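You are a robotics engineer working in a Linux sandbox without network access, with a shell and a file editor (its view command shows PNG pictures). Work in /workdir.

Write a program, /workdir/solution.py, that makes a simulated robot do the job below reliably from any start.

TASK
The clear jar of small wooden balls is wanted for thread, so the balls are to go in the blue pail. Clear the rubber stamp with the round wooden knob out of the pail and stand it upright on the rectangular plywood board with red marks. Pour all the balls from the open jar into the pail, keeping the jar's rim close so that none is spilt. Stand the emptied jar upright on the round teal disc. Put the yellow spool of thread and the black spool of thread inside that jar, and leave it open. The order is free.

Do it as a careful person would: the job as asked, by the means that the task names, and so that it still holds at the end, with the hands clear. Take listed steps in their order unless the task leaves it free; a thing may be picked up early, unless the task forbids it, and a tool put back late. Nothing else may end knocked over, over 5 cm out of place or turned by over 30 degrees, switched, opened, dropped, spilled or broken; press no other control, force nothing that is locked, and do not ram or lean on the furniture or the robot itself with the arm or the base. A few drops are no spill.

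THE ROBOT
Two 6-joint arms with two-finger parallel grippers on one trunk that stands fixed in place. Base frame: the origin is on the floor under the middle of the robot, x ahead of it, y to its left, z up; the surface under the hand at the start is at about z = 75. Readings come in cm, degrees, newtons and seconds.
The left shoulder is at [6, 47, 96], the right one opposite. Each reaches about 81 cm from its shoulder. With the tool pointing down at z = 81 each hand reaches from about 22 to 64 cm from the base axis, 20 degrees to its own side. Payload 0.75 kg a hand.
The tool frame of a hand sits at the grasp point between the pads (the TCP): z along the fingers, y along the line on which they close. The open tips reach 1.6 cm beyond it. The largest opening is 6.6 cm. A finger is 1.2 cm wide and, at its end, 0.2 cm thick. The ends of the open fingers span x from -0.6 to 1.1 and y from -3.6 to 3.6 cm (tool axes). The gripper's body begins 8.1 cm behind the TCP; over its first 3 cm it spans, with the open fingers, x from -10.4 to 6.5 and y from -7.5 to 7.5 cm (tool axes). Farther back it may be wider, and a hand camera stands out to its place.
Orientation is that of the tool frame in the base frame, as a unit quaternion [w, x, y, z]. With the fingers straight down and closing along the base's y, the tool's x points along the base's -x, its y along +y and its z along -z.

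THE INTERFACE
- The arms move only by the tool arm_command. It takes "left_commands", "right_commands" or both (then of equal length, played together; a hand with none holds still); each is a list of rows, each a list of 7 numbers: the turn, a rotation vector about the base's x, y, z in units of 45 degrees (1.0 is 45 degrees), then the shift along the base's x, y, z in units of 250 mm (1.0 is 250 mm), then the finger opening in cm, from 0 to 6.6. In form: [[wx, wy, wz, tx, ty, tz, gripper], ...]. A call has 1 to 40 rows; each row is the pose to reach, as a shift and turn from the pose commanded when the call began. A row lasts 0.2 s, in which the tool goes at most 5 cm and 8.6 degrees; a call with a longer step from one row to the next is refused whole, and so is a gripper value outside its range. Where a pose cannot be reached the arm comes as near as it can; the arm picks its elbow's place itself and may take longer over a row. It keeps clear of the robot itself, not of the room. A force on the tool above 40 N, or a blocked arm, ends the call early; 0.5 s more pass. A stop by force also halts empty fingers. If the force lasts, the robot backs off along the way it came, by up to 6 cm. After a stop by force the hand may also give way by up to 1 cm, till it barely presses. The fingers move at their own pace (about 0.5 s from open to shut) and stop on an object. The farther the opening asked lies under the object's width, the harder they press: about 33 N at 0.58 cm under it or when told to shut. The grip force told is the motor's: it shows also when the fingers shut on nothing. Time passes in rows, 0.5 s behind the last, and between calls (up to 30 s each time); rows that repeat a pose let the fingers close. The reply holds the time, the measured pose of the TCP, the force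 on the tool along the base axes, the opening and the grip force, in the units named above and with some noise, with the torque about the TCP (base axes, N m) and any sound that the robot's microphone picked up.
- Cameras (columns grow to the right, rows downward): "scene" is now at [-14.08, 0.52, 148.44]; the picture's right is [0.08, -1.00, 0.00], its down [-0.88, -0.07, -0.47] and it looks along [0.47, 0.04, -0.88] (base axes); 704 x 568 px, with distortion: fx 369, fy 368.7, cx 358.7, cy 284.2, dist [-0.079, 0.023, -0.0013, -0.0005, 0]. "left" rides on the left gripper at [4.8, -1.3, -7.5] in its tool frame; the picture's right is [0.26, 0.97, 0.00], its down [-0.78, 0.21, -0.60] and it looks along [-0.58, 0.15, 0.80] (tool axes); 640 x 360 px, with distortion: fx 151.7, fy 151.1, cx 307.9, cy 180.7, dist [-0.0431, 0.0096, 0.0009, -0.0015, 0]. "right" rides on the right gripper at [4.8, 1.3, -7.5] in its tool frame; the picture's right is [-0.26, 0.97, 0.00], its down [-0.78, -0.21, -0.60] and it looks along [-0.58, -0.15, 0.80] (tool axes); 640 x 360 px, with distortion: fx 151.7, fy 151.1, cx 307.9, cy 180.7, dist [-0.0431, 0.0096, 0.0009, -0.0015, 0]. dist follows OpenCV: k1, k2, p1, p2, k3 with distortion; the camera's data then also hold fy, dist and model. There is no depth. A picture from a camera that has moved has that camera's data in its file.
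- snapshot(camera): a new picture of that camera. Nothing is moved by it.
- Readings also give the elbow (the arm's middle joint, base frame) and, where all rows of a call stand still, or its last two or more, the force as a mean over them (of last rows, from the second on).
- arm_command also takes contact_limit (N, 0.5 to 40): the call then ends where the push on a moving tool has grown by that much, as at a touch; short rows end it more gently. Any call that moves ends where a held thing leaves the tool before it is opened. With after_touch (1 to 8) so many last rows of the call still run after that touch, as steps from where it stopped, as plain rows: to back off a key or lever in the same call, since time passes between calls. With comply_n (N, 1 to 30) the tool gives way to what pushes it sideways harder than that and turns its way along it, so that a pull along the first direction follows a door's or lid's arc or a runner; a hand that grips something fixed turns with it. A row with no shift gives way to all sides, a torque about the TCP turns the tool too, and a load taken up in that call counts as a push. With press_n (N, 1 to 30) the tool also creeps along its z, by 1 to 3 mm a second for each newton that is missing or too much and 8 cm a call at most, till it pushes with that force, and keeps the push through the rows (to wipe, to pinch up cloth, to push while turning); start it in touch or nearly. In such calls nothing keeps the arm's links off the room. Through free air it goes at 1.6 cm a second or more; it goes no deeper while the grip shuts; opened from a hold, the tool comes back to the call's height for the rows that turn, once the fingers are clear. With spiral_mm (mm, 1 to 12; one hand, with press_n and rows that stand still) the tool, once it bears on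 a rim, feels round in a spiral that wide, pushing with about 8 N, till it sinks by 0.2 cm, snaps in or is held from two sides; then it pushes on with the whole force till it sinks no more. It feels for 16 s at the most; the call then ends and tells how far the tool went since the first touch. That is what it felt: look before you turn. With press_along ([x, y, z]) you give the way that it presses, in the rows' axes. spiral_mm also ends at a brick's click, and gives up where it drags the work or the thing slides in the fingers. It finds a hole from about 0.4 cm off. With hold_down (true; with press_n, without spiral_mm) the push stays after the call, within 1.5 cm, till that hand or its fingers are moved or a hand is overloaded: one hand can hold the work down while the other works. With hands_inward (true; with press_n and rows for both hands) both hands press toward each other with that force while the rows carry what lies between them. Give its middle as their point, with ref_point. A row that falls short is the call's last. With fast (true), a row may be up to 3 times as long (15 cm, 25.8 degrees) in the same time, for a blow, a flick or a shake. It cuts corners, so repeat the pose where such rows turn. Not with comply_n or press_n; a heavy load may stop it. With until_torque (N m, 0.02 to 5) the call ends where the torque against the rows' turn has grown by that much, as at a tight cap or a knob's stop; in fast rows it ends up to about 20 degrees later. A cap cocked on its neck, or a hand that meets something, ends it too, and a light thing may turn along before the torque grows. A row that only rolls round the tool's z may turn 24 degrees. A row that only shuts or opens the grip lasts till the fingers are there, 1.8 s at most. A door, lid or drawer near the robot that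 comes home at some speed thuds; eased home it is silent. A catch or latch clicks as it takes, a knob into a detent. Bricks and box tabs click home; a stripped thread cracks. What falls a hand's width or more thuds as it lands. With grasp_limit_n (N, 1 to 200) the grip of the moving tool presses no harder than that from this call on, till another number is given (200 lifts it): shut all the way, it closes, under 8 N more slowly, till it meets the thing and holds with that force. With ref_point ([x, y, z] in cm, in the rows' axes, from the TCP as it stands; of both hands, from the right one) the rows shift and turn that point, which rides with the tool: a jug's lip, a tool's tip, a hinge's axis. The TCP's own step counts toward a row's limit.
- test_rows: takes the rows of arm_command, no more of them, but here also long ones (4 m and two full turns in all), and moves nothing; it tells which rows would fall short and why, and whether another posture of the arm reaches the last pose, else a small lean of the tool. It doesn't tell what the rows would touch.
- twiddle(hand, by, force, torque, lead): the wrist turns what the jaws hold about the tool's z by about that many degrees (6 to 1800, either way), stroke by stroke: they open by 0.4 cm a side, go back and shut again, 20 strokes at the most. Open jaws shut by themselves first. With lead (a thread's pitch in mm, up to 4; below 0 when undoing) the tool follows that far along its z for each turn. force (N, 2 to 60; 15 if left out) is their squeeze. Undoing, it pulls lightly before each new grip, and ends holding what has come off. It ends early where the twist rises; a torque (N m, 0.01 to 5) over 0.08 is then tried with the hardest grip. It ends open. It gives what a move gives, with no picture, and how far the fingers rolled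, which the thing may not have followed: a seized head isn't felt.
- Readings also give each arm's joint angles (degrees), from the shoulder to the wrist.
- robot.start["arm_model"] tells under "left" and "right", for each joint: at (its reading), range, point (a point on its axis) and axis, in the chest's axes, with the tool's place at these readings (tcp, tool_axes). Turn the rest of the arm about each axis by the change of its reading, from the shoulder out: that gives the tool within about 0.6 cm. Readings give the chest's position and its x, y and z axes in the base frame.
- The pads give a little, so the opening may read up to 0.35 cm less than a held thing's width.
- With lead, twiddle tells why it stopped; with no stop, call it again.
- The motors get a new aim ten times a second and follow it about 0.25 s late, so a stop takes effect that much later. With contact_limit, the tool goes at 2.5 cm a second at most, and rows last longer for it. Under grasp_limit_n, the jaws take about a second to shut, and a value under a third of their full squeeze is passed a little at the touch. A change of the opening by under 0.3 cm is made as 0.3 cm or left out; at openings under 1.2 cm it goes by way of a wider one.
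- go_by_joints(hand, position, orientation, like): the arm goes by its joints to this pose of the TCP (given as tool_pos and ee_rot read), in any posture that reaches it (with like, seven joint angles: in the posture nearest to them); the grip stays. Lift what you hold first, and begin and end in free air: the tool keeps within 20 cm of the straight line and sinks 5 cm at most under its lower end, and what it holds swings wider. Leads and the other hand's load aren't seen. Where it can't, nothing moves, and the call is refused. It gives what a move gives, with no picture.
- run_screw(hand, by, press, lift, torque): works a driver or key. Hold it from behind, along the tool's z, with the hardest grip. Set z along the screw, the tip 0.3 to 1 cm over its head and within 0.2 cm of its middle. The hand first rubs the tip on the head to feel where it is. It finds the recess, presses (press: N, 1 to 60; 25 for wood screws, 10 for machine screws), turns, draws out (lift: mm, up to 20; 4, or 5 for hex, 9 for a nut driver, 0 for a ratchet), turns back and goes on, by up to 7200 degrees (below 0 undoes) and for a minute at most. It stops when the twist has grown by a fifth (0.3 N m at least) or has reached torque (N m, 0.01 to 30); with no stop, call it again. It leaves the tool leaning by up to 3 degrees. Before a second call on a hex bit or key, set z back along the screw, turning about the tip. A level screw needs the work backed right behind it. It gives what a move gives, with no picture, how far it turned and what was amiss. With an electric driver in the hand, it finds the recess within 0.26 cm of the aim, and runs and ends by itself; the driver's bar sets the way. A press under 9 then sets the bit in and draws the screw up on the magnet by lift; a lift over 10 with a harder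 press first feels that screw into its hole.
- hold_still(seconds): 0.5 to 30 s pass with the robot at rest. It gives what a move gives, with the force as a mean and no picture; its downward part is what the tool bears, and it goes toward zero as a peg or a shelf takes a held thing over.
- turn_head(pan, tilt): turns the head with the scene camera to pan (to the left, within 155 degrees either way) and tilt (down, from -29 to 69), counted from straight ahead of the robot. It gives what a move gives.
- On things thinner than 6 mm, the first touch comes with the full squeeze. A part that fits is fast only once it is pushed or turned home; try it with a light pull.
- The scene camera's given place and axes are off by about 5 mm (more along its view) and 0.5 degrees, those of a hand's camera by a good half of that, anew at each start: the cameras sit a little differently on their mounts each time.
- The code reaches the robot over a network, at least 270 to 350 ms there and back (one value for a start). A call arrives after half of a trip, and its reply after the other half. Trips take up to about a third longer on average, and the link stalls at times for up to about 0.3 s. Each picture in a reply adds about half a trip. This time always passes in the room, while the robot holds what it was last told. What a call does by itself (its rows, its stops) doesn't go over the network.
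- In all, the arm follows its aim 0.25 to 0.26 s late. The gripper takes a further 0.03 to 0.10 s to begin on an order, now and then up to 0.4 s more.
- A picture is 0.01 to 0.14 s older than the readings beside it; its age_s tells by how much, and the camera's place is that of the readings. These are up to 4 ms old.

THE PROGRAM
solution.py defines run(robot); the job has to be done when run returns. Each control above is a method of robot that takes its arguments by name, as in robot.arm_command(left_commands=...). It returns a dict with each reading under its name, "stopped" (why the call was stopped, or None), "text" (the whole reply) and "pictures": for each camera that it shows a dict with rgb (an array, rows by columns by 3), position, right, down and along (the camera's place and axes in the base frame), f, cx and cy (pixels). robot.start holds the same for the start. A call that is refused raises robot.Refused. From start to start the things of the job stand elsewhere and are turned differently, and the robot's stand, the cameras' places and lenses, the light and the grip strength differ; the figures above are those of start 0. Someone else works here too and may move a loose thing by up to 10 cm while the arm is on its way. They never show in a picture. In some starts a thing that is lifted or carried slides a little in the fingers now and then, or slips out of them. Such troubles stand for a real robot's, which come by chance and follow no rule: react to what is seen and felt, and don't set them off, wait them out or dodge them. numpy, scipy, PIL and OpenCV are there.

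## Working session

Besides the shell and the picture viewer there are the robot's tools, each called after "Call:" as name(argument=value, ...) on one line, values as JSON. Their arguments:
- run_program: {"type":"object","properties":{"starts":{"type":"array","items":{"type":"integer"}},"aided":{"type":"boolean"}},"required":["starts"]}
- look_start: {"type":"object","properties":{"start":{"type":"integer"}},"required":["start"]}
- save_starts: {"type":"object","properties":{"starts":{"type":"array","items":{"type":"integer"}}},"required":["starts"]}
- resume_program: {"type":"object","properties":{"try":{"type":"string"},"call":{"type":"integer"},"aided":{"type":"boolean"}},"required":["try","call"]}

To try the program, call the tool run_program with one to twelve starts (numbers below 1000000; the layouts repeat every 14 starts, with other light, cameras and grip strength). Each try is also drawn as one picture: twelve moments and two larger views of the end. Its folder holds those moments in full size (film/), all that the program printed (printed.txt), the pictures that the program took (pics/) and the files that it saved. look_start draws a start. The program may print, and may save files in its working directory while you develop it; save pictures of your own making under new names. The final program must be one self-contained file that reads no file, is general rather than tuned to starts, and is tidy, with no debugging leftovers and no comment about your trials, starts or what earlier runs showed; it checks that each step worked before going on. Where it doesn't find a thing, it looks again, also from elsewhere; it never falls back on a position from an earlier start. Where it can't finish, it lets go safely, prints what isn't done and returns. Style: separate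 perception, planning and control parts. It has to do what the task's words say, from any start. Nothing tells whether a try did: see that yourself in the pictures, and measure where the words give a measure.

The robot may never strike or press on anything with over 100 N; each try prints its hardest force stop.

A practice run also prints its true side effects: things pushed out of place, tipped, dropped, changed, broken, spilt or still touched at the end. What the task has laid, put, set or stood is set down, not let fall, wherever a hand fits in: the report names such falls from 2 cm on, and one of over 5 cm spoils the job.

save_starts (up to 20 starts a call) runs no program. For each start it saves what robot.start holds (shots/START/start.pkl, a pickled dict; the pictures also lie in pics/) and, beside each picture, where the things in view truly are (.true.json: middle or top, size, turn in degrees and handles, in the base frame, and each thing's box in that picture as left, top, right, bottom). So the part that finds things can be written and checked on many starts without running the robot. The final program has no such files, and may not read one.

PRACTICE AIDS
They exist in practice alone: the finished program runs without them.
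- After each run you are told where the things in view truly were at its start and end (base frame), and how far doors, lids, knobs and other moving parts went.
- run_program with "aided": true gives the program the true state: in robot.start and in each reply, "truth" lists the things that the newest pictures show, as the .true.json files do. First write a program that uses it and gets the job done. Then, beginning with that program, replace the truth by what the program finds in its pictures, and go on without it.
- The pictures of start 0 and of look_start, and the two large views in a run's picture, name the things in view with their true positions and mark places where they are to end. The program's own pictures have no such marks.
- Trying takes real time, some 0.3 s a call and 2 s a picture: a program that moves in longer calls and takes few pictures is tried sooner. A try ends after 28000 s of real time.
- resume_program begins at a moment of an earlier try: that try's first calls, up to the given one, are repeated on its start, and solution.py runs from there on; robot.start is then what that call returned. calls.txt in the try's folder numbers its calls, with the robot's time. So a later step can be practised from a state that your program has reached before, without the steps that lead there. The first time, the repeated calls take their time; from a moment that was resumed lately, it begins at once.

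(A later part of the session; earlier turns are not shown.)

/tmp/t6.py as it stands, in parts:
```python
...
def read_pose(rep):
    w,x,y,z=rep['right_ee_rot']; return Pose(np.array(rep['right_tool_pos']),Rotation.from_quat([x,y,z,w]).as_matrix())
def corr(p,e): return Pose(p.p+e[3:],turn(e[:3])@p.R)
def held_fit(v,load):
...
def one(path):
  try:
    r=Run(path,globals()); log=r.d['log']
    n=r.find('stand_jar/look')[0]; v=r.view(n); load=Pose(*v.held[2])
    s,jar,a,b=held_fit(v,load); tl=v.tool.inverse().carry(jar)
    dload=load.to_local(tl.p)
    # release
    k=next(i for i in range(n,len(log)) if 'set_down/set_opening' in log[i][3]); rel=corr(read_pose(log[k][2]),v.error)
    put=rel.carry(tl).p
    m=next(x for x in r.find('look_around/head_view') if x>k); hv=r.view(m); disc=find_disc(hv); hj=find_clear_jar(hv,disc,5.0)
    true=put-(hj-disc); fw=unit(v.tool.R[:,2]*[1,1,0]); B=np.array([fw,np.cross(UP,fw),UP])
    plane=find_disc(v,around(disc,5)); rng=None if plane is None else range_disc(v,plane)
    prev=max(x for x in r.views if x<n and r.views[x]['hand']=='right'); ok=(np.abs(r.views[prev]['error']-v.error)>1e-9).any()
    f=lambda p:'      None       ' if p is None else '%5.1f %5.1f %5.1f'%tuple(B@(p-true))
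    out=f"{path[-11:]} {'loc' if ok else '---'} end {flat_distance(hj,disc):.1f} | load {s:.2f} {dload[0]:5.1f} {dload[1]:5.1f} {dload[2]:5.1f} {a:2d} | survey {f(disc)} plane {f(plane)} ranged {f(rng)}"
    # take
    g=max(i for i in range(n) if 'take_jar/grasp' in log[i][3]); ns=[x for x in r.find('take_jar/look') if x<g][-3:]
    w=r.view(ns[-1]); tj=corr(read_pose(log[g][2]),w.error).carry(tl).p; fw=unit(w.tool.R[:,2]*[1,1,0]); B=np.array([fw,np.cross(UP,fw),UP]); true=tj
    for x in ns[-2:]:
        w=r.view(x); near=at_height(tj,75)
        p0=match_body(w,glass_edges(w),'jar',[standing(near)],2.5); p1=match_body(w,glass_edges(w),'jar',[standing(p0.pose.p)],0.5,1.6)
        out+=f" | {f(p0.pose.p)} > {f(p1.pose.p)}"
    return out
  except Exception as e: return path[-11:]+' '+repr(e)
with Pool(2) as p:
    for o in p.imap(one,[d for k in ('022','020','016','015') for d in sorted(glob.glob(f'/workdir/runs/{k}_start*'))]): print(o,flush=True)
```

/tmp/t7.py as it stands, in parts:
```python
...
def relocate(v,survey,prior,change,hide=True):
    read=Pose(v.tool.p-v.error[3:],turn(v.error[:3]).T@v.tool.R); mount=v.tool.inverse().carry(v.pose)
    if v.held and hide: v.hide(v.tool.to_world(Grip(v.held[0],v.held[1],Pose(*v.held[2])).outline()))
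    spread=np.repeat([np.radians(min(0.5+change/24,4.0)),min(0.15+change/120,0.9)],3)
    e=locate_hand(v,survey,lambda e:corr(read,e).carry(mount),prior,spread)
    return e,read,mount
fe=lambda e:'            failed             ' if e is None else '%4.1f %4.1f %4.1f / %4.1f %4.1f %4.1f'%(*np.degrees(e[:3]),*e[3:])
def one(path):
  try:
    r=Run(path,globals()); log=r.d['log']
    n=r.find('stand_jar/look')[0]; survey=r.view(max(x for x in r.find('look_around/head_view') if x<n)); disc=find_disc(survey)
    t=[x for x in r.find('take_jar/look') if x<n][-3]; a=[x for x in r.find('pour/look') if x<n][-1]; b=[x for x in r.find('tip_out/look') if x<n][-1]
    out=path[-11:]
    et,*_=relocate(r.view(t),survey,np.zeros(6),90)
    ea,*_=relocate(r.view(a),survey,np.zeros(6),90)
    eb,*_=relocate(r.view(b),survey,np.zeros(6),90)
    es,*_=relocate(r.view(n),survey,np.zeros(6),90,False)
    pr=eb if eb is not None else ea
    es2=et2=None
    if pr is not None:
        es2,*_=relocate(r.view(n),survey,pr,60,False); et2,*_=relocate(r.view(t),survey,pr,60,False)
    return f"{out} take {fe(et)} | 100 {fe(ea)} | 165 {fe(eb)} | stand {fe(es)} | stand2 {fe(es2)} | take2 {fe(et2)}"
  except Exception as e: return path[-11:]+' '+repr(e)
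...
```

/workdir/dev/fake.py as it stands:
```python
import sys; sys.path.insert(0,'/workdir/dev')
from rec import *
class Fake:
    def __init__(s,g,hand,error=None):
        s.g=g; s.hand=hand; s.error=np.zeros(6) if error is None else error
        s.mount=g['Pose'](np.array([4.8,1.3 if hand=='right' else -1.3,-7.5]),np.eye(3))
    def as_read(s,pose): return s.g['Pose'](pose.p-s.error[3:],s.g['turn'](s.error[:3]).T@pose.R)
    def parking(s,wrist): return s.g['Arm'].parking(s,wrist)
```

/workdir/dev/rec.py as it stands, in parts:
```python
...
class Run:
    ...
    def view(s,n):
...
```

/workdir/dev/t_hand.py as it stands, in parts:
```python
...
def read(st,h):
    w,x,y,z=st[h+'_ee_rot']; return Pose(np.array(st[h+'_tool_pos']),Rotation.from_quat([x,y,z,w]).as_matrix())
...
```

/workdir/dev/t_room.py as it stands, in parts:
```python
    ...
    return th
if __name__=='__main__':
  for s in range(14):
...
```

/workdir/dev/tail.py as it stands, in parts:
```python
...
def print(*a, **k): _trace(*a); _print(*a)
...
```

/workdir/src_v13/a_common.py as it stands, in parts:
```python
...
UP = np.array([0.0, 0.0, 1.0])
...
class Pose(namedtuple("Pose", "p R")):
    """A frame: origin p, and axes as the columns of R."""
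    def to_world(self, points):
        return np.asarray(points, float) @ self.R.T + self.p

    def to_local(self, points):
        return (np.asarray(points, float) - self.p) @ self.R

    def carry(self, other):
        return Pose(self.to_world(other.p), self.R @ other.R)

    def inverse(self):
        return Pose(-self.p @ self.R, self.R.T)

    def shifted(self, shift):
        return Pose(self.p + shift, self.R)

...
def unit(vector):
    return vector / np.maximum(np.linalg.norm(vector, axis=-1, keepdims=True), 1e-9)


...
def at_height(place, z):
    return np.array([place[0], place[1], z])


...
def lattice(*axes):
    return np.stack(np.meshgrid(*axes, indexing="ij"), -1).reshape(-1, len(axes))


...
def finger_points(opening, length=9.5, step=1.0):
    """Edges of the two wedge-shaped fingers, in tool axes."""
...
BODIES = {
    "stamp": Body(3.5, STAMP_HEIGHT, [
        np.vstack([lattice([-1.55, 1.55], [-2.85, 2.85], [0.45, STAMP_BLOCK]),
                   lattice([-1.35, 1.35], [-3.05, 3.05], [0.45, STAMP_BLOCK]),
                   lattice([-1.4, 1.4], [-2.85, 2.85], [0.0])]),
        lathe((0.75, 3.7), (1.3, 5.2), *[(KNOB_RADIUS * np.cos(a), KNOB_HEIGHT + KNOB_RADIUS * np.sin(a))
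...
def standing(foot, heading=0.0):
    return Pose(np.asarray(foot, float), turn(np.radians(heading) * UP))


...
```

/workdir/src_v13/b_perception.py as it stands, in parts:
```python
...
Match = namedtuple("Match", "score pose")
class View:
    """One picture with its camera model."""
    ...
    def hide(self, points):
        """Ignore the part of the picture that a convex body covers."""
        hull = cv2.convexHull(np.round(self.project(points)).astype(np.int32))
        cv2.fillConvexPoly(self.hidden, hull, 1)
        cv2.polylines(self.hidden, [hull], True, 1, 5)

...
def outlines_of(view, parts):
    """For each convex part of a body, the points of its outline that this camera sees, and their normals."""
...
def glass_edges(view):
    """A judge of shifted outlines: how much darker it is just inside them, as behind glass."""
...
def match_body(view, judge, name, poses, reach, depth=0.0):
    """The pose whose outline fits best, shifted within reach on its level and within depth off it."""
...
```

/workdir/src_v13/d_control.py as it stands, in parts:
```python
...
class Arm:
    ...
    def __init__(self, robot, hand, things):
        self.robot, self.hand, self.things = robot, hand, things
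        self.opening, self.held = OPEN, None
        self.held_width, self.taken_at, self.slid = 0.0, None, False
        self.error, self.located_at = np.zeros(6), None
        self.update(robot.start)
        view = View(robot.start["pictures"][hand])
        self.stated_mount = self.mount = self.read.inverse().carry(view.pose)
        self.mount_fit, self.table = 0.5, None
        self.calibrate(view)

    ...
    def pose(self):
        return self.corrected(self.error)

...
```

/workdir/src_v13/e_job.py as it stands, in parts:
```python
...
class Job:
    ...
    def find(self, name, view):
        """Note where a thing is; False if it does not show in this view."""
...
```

View /tmp/m.png

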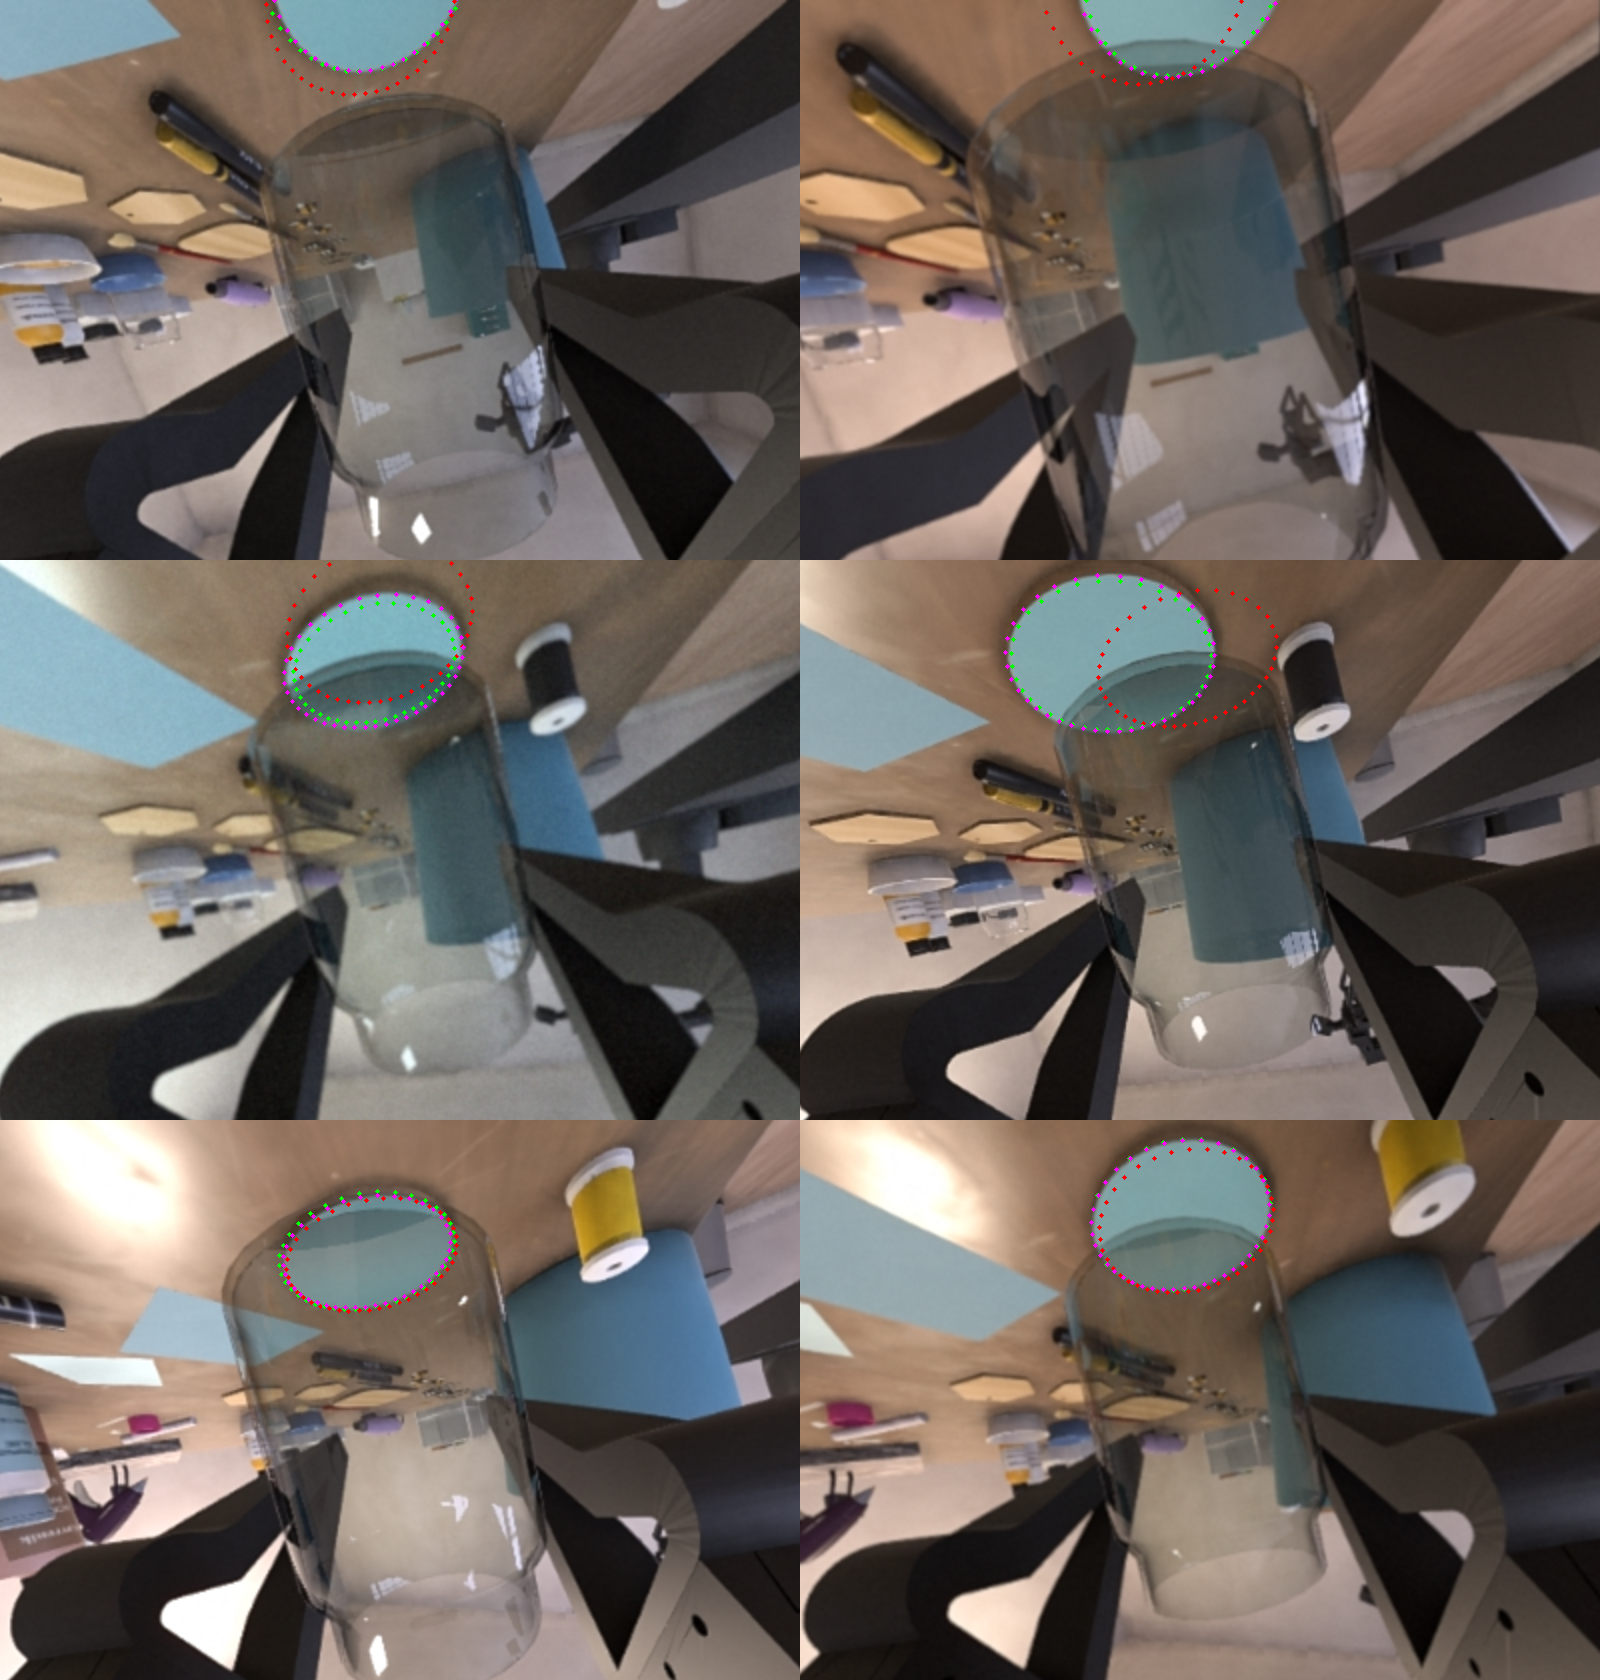

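```bash
cd /workdir && cat > /tmp/t9.py <<'EOF'
exec(open('/tmp/t6.py').read().split('def one')[0])
def range_jar(view, jar, reach, rise=1.5):
    judge = glass_edges(view)
    for wide, high, step in ((reach, rise, 0.25), (0.3, 0.3, 0.075)):
        (points, normals), = outlines_of(view, [jar.to_world(BODIES["jar"].parts[0])])
        span = np.arange(-wide, wide + 1e-6, step)
        shifts = lattice(span, span, np.arange(-high, high + 1e-6, step))
        scores = np.nan_to_num(judge(points, normals, shifts))
        jar = jar.shifted(shifts[scores.argmax()])
    return Match(scores.max(),jar)
def one(path):
  try:
    r=Run(path,globals()); log=r.d['log']; outs=[]
    for n in r.find('stand_jar/look'):
        v=r.view(n); load=Pose(*v.held[2])
        s,jar,a,b=held_fit(v,load); tl=v.tool.inverse().carry(jar)
        m=range_jar(v,v.tool.carry(load),2.0)
        out=f"{path[-11:]} held {m.score:.2f} %4.1f %4.1f %4.1f"%tuple(jar.to_local(m.pose.p))
        g=max(i for i in range(n) if 'take_jar/grasp' in log[i][3]); ns=[x for x in r.find('take_jar/look') if x<g][-3:]
        w=r.view(ns[-1]); true=corr(read_pose(log[g][2]),w.error).carry(tl).p; fw=unit(w.tool.R[:,2]*[1,1,0]); B=np.array([fw,np.cross(UP,fw),UP])
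        f=lambda p:'%4.1f %4.1f %4.1f'%tuple(B@(p-true))
        near=at_height(true,75)+[1,-1,0]
        for x,reach in zip(ns,(3.0,1.25,1.0)):
            w=r.view(x); p0=match_body(w,glass_edges(w),'jar',[standing(at_height(near,75))],reach); p1=range_jar(w,standing(near),reach); near=p1.pose.p
            nul=max(range_jar(w,standing(near+k*B[1]),reach).score for k in (-8,8))
            out+=f" | {p0.score:.2f} {f(p0.pose.p)} > {p1.score:.2f} {f(p1.pose.p)} n{nul:.2f}"
        outs.append(out)
    return '\n'.join(outs)
  except Exception as e: return path[-11:]+' '+repr(e)
if __name__=='__main__':
  with Pool(2) as p:
    for o in p.imap(one,[d for k in ('022','020','016') for d in sorted(glob.glob(f'/workdir/runs/{k}_start*'))]): print(o,flush=True)
EOF
timeout 570 python3 /tmp/t9.py
```

```text
022_start61 held 0.18 -0.1  0.0  0.0 | 0.14  0.5  0.1 -0.5 > 0.15  0.2  0.1 -1.6 n0.05 | 0.15  0.5 -0.1 -0.5 > 0.17 -0.4  0.1 -0.2 n0.05 | 0.15  0.1 -0.1 -0.5 > 0.17 -0.0 -0.1 -0.1 n0.04
022_start61 held 0.17  0.1  0.0  0.1 | 0.13  0.8  0.1 -0.8 > 0.16  0.3  0.2 -0.4 n0.07 | 0.13  0.7  0.1 -0.8 > 0.18  0.3  0.1 -0.3 n0.09 | 0.14  0.2  0.1 -0.8 > 0.17  0.1  0.1 -0.1 n0.11

022_start64 held 0.15 -0.5 -0.0  0.2 | 0.14 -1.1 -0.1  0.1 > 0.16 -0.5 -0.1 -0.2 n0.07 | 0.16 -0.8  0.1  0.1 > 0.18 -0.4  0.0 -0.2 n0.11 | 0.17 -0.6  0.2  0.1 > 0.17 -0.5  0.2 -0.1 n0.11
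022_start64 held 0.16 -0.3  0.3  0.1 | 0.09  1.2 -0.7 -1.0 > 0.14  0.0 -0.2  0.2 n0.08 | 0.10  1.4 -0.3 -1.0 > 0.15 -0.1  0.2 -0.0 n0.09 | 0.09  0.9  0.0 -1.0 > 0.14 -0.3  0.5  0.0 n0.09
020_start45 held 0.17  0.3  0.0  0.0 | 0.15  0.3  0.0 -0.2 > 0.15  0.3  0.0 -0.2 n0.07 | 0.17  0.2  0.0 -0.2 > 0.17  0.3  0.0 -0.2 n0.13 | 0.17  0.2  0.1 -0.2 > 0.17  0.3  0.0 -0.2 n0.13
020_start47 held 0.17  0.1 -0.0 -0.1 | 0.17  1.1  0.1 -0.6 > 0.17  1.1  0.1 -0.6 n0.06 | 0.15  0.9  0.1 -0.6 > 0.19  1.0  0.1 -0.4 n0.02 | 0.16  1.3 -0.0 -0.6 > 0.17  1.0  0.1 -0.3 n0.04
020_start48 held 0.15 -0.2 -0.0 -0.1 | 0.16  0.1 -0.4 -0.8 > 0.16 -0.0 -0.4 -0.7 n0.08 | 0.17  0.0 -0.1 -0.8 > 0.19 -0.1 -0.1 -0.5 n0.05 | 0.14  0.0  0.0 -0.8 > 0.17 -0.2  0.0 -0.3 n0.07
020_start49 held 0.16 -0.1  0.1 -0.0 | 0.15  0.2  0.1 -0.5 > 0.16 -0.4  0.1 -1.4 n0.06 | 0.16  0.1  0.1 -0.5 > 0.18  0.1  0.0 -0.2 n0.04 | 0.16  0.1  0.0 -0.5 > 0.18  0.0 -0.0 -0.1 n0.04
020_start50 held 0.16  0.2  0.0 -0.0 | 0.13 -0.2  0.4  0.1 > 0.17  0.5  0.1 -0.3 n0.07 | 0.13  0.0  0.3  0.1 > 0.17  0.4  0.1 -0.2 n0.09 | 0.13  0.1  0.2  0.1 > 0.16  0.3  0.1 -0.0 n0.09
020_start51 held 0.17  0.0 -0.1  0.0 | 0.14  0.2 -0.3  0.1 > 0.16  0.6 -0.3 -0.9 n0.08 | 0.15  0.1 -0.2  0.1 > 0.19  0.4 -0.2 -0.1 n0.14 | 0.15 -0.1 -0.3  0.1 > 0.18  0.2 -0.3 -0.1 n0.12
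020_start52 held 0.16  0.2  0.2  0.0 | 0.14  0.7  0.4 -0.5 > 0.15 -0.5  0.6  0.6 n0.08 | 0.15  0.8  0.4 -0.5 > 0.19  0.6  0.3 -0.3 n0.05 | 0.15  0.6  0.3 -0.5 > 0.18  0.4  0.3 -0.1 n0.03
020_start53 held 0.16  0.0  0.1 -0.2 | 0.11 -0.3  1.0 -1.5 > 0.14  0.0  0.9 -0.5 n0.07 | 0.11  0.4  0.6 -1.5 > 0.15  0.1  0.7 -0.3 n0.09 | 0.11 -0.4  0.7 -1.5 > 0.16  0.0  0.8 -0.2 n0.07
020_start54 held 0.19  0.1  0.0  0.1 | 0.16  0.2  0.1 -0.5 > 0.17  0.5  0.0 -0.8 n0.07 | 0.17  0.5  0.0 -0.5 > 0.18  0.3  0.0 -0.3 n0.06 | 0.16  0.1 -0.0 -0.5 > 0.18  0.0  0.1 -0.1 n0.06
020_start55 held 0.16 -0.0 -0.1  0.0 | 0.16  0.4 -0.4 -0.6 > 0.16  0.3 -0.5 -0.4 n0.08 | 0.15  0.4 -0.2 -0.6 > 0.16  0.3 -0.2 -0.3 n0.04 | 0.15 -0.0 -0.1 -0.6 > 0.17  0.2 -0.1 -0.1 n0.04
020_start56 held 0.13 -0.3  0.3 -0.1 | 0.16 -0.4  0.1 -0.2 > 0.17 -0.2  0.1 -0.4 n0.06 | 0.14 -0.5  0.1 -0.2 > 0.16 -0.2  0.1 -0.4 n0.10 | 0.16 -0.4  0.2 -0.2 > 0.17 -0.3  0.2 -0.3 n0.08
020_start57 held 0.17  0.1 -0.0  0.1 | 0.14 -0.3  0.1  0.0 > 0.14 -0.1  0.1 -0.1 n0.09 | 0.15 -0.2  0.1  0.0 > 0.18  0.2  0.1 -0.2 n0.12 | 0.15  0.0  0.1  0.0 > 0.17 -0.0  0.1 -0.2 n0.14
016_start34 held 0.18  0.3 -0.0 -0.0 | 0.17  0.5 -0.1 -0.6 > 0.17  0.5 -0.1 -0.7 n0.08 | 0.18  0.6  0.0 -0.6 > 0.18  0.5  0.0 -0.5 n0.04 | 0.14  0.4  0.1 -0.6 > 0.17  0.4  0.1 -0.3 n0.06

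016_start36 held 0.14 -0.3 -0.0 -0.1 | 0.15 -0.6  0.1 -0.0 > 0.17 -0.4 -0.0 -0.3 n0.07 | 0.14 -0.8  0.1 -0.0 > 0.16 -0.6  0.1 -0.2 n0.09 | 0.13 -0.5 -0.0 -0.0 > 0.16 -0.6 -0.0 -0.2 n0.09
016_start37 held 0.17 -0.0  0.0  0.0 | 0.15  0.2  0.1 -0.3 > 0.16  0.6  0.1 -0.5 n0.08 | 0.18  0.3  0.2 -0.3 > 0.19  0.4  0.1 -0.4 n0.14 | 0.18  0.4  0.1 -0.3 > 0.18  0.3  0.1 -0.3 n0.12
016_start38 held 0.16  0.0 -0.1  0.1 | 0.16  0.4  0.1 -0.4 > 0.16  0.2  0.1 -0.4 n0.07 | 0.16  0.5 -0.0 -0.4 > 0.17  0.4 -0.0 -0.4 n0.06 | 0.16  0.2  0.0 -0.4 > 0.18  0.1  0.1 -0.1 n0.04
016_start39 held 0.17  0.0  0.1  0.0 | 0.14  0.3  0.2 -0.9 > 0.16  0.0  0.2 -0.4 n0.06 | 0.12  0.5 -0.0 -0.9 > 0.15  0.2 -0.0 -0.1 n0.07 | 0.11  0.2  0.1 -0.9 > 0.15  0.0  0.1 -0.1 n0.05
016_start40 held 0.18  0.1  0.1  0.1 | 0.13  0.2  0.2  0.1 > 0.17  0.7  0.1 -0.4 n0.07 | 0.15  0.3  0.2  0.1 > 0.18  0.5  0.1 -0.0 n0.06 | 0.16  0.4  0.1  0.1 > 0.17  0.4  0.2  0.0 n0.06
016_start41 held 0.17  0.1 -0.1  0.1 | 0.15  0.3 -0.1 -0.3 > 0.16 -0.2 -0.0 -0.1 n0.08 | 0.16  0.5 -0.0 -0.3 > 0.17  0.3  0.0 -0.1 n0.03 | 0.16  0.2 -0.0 -0.3 > 0.17  0.1  0.0  0.0 n0.04
016_start42 held 0.16 -0.1  0.3  0.0 | 0.17  0.1  0.5 -0.2 > 0.17  0.2  0.5 -0.2 n0.08 | 0.15 -0.2  0.4 -0.2 > 0.16  0.4  0.3 -0.5 n0.10 | 0.15 -0.2  0.3 -0.2 > 0.16  0.2  0.3 -0.5 n0.07
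016_start43 held 0.16 -0.0  0.1 -0.0 | 0.11 -1.2 -0.1  0.6 > 0.12 -0.9 -0.2  0.3 n0.10 | 0.11 -1.2  0.2  0.6 > 0.15 -0.5  0.2 -0.2 n0.12 | 0.11 -1.0  0.2  0.6 > 0.14 -0.2  0.3 -0.1 n0.14
016_start44 held 0.16  0.2 -0.1  0.1 | 0.18  0.4 -0.0 -0.5 > 0.18  0.3 -0.0 -0.4 n0.10 | 0.18  0.7 -0.0 -0.5 > 0.19  0.5 -0.1 -0.3 n0.07 | 0.16  0.7  0.0 -0.5 > 0.18  0.2  0.2 -0.2 n0.08
016_start46 held 0.19 -0.1 -0.0 -0.0 | 0.13  1.0  0.1 -0.5 > 0.16  1.0  0.1 -0.0 n0.07 | 0.13  0.9  0.2 -0.5 > 0.15  0.5  0.2 -0.1 n0.08 | 0.13  0.7  0.2 -0.5 > 0.15  0.6  0.3 -0.0 n0.09
```

```bash
cd /workdir && cat > /tmp/t10.py <<'EOF'
exec(open('/tmp/t7.py').read().split('def one(path)')[0].replace("exec(open('/tmp/t6.py').read().split('def one')[0])",open('/tmp/t6.py').read().split('def one')[0]))
def one(path):
  try:
    r=Run(path,globals()); log=r.d['log']
    n=r.find('stand_jar/look')[0]; t=[x for x in r.find('take_jar/look') if x<n][-3]
    survey=r.view(max(x for x in r.find('look_around/head_view') if x<t))
    w=r.view(t); mount=w.tool.inverse().carry(w.pose)
    v=View(r.d['start']['pictures']['right']); v.tool=read_pose(r.d['start']); v.error=np.zeros(6); v.held=None; v.pose=v.tool.carry(mount)
    for side in (1,-1):
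        finger=finger_points(6.6,length=7.0); finger=np.vstack([finger[finger[:,1]*side>0],lattice([-4.0],side*(3.3+np.array([0.4,7.0])),[-8.0])]); v.hide(v.tool.to_world(finger))
    e0,*_=relocate(v,survey,np.zeros(6),90)
    et,*_=relocate(r.view(t),survey,np.zeros(6),90)
    sp=r.find('seek_spool/look_down'); ed=r.views[sp[0]]['error'] if sp else None
    et2=es2=None
    if e0 is not None:
        pr=np.r_[0,0,0,e0[3:]]
        et2,*_=relocate(r.view(t),survey,pr,90); es2,*_=relocate(r.view(n),survey,pr if et2 is None else et2,90 if et2 is None else 40,False)
    return f"{path[-11:]} y{v.tool.p[1]:4.0f} start {fe(e0)} | take {fe(et)} | take2 {fe(et2)} | stand2 {fe(es2)} | spool {fe(ed)}"
  except Exception as e: return path[-11:]+' '+repr(e)
if __name__=='__main__':
  with Pool(2) as p:
    for o in p.imap(one,[d for k in ('022','020','016') for d in sorted(glob.glob(f'/workdir/runs/{k}_start*'))]): print(o,flush=True)
EOF
timeout 570 python3 /tmp/t10.py
```

```text
022_start61 y -18 start -2.2 -3.3  0.4 /  0.7  0.3 -0.2 | take -2.5 -1.9  4.6 /  0.3  0.8  0.8 | take2 -2.7 -2.1  4.2 /  0.5  1.0  0.6 | stand2             failed              | spool -1.9 -2.8  4.0 /  0.3 -0.1  0.3
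022_start62 IndexError('list index out of range')
022_start64 y -21 start  0.3 -2.0 -1.9 / -0.2  1.7  0.1 | take             failed              | take2  1.4  0.5  2.1 / -1.3  2.6 -0.2 | stand2             failed              | spool  0.3 -1.8  0.1 / -0.8  2.0 -0.1
020_start45 y -20 start  1.4 -0.9 -0.2 /  0.3  0.6  0.3 | take  1.9  0.6  1.1 / -0.1  0.2  0.5 | take2  1.3  0.8  0.5 / -0.0  0.7  0.5 | stand2             failed              | spool  1.8 -0.4 -0.3 / -0.1  0.8  0.6
020_start47 y -12 start -1.3 -4.3  0.6 /  0.9  0.7 -0.4 | take -2.9 -2.3  4.5 /  0.8  1.6  0.7 | take2 -2.8 -2.3  4.4 /  0.9  1.6  0.7 | stand2             failed              | spool -2.3 -2.8  3.9 /  0.9  0.7  0.0
020_start48 y -14 start -1.3  0.5 -0.2 /  0.3 -0.3  0.3 | take -1.7 -1.3 -4.0 /  0.7 -0.2  0.1 | take2 -1.7 -1.2 -3.9 /  0.8 -0.3  0.1 | stand2             failed              | spool -1.4  1.8 -0.5 /  0.5 -0.1  0.4
020_start49 y -20 start -0.9 -0.4  0.0 /  0.4  0.1 -0.0 | take -0.4  1.0  0.3 /  0.3  0.3  0.0 | take2 -0.6  1.3 -0.0 /  0.5  0.5  0.1 | stand2 -0.5  0.6  1.1 /  0.4  0.3 -0.2 | spool -1.8  0.0  0.5 /  0.4  0.2  0.1
020_start50 y -13 start  0.8 -2.5 -2.6 /  0.0  1.5 -0.1 | take  1.8  0.6  2.3 / -1.0  1.8 -0.1 | take2  1.5  0.8  2.0 / -0.8  2.0 -0.1 | stand2             failed              | spool  0.4 -1.7 -0.4 / -0.3  1.7  0.2
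020_start51 y -13 start  1.1 -0.1 -2.6 /  0.3  0.2  0.0 | take  3.1  1.8 -1.4 /  0.5 -0.3 -0.0 | take2  3.0  1.3 -2.2 /  0.2  0.1 -0.1 | stand2             failed              | spool  2.2  0.7 -3.0 /  0.2  0.3  0.2
020_start52 y -18 start  0.6 -0.6 -2.7 / -0.3  0.6  0.6 | take  3.2 -0.3 -0.3 / -0.3  0.4  0.4 | take2  3.2 -0.3 -0.4 / -0.3  0.4  0.4 | stand2  0.9  1.2 -0.4 / -0.3  0.5 -0.1 | spool  2.0 -0.3 -1.9 / -0.4  0.4  0.1
020_start53 y  -9 start -1.6 -1.0 -3.7 /  0.6  0.5 -0.3 | take -3.2  2.8 -0.9 / -0.2  0.6  0.3 | take2 -1.4  3.0  0.3 /  0.3  0.4 -0.2 | stand2             failed              | spool -1.0  0.9 -0.9 /  0.3  0.8 -0.1
020_start54 y -19 start -0.1  1.6  0.4 /  0.4 -0.2  0.1 | take  0.3  2.1 -0.2 /  0.6 -0.3 -0.2 | take2 -0.2  2.0 -0.5 /  0.8 -0.2 -0.4 | stand2             failed              | spool -0.3  2.1  0.3 /  0.5 -0.2 -0.0
020_start55 y -39 start  0.9  1.6 -4.0 /  0.2 -0.5  0.6 | take  3.2  2.6 -5.9 /  0.3 -0.9  0.2 | take2  3.3  2.7 -5.6 /  0.5 -1.1  0.2 | stand2  3.7  3.1 -4.4 /  0.9 -1.1 -0.2 | spool  1.9  2.1 -5.4 /  0.7 -1.4 -0.5
020_start56 y -21 start -0.9 -2.2 -1.1 /  0.6  0.3  0.1 | take  0.3  0.2  0.7 /  0.8 -0.1 -0.0 | take2  0.1  0.3  0.3 /  0.8  0.2  0.1 | stand2 -0.6 -0.2  0.8 /  0.5  0.3 -0.0 | spool  0.3 -1.6  0.1 /  0.7  0.2  0.3
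020_start57 y -14 start  2.6  0.5 -5.0 / -0.0  0.3  0.2 | take  4.3  4.1 -2.5 / -0.3 -0.4  0.5 | take2  4.3  4.1 -2.5 / -0.3 -0.4  0.5 | stand2  1.0  5.6 -2.0 / -0.3 -0.5  0.5 | spool  3.8  1.7 -5.1 / -0.1  0.2  0.4
016_start34 y -11 start -1.0  1.4 -0.2 /  0.3 -0.8  0.5 | take -2.1 -0.8 -3.0 /  0.8 -0.1 -0.0 | take2 -1.8 -0.7 -2.9 /  0.9 -0.2 -0.1 | stand2 -0.2  2.5 -0.7 /  0.9 -0.3 -0.2 | spool -0.7  1.5 -0.7 /  0.3 -0.7  0.0
016_start35 IndexError('list index out of range')
016_start36 y -13 start  0.2 -2.0 -2.2 / -0.3  0.5 -0.1 | take  1.2  0.7  2.2 / -1.2  0.7  0.0 | take2  1.2  0.7  2.1 / -1.2  0.8  0.0 | stand2 -1.1  1.3  2.1 / -1.9  1.0 -0.4 | spool  0.1 -1.5  0.2 / -0.7  0.4  0.2
016_start37 y -12 start  0.9  0.2 -2.0 /  0.1  0.2 -0.0 | take  2.0  2.4 -1.2 /  0.6 -0.0  0.1 | take2  2.0  2.4 -1.3 /  0.6  0.0  0.1 | stand2  1.9  2.3 -0.5 /  0.4 -0.1  0.2 | spool  1.5  0.8 -2.6 /  0.3  0.3 -0.0
016_start38 y -11 start  0.9 -0.6 -3.4 /  0.4  0.3  0.5 | take  2.6  0.7 -1.0 /  0.6 -0.2  0.3 | take2  2.6  0.8 -0.9 /  0.7 -0.3  0.3 | stand2             failed              | spool  2.2 -0.7 -2.6 /  0.7  0.2  0.2
016_start39 y -11 start -2.2 -0.9 -2.8 /  0.9 -0.5 -0.0 | take -4.0  2.1 -0.9 /  0.5  0.6 -0.2 | take2             failed              | stand2             failed              | spool -2.0  1.5 -0.3 /  0.6 -0.0 -0.1
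016_start40 y -20 start -0.2  1.6 -0.1 / -0.1  0.1 -0.4 | take  0.4  1.5 -0.6 /  0.1 -0.0 -0.7 | take2  0.4  1.5 -0.6 /  0.1 -0.0 -0.7 | stand2 -1.2 -0.6 -1.4 /  0.3  0.0 -0.5 | spool  0.1  1.1 -0.4 / -0.4  0.0 -0.4
016_start41 y -23 start  0.6  1.3 -4.0 /  0.6 -0.1 -0.4 | take  3.7  2.3 -5.1 /  1.0 -0.5 -0.1 | take2  3.7  2.2 -5.1 /  1.0 -0.5 -0.2 | stand2  4.2  2.3 -4.0 /  1.1 -0.7 -0.3 | spool  2.4  2.3 -5.2 /  0.9 -0.7  0.1
016_start42 y -23 start -0.1 -2.2 -0.6 /  0.8  0.9 -0.4 | take  1.1  0.1  1.6 /  0.7  1.0 -0.0 | take2  0.4  0.2  1.1 /  1.1  1.3 -0.2 | stand2 -0.5 -0.3  1.3 /  0.6  1.5 -0.2 | spool  0.7 -1.7  0.6 /  0.8  1.0 -0.1
016_start43 y -12 start  1.2 -0.0 -5.2 /  0.1 -0.4  0.3 | take             failed              | take2             failed              | stand2             failed              | spool  2.9  1.4 -5.7 /  0.4 -1.2  0.5
016_start44 y -19 start  2.3 -2.5 -1.3 /  0.1  0.0  0.4 | take  1.4 -2.6 -2.7 /  0.8 -1.4  1.1 | take2  1.5 -2.5 -2.5 /  0.6 -1.4  1.2 | stand2  0.6 -1.7 -3.2 /  0.6 -1.8  0.9 | spool  2.4 -2.0 -1.8 /  1.0 -0.8  0.6
016_start46 y  -9 start -0.1 -1.4  0.7 /  0.0  0.3  0.2 | take             failed              | take2 -2.2 -0.5  1.8 / -1.5  0.3  0.2 | stand2             failed              | spool -0.5 -1.5  2.5 / -0.4  0.3  0.3
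```

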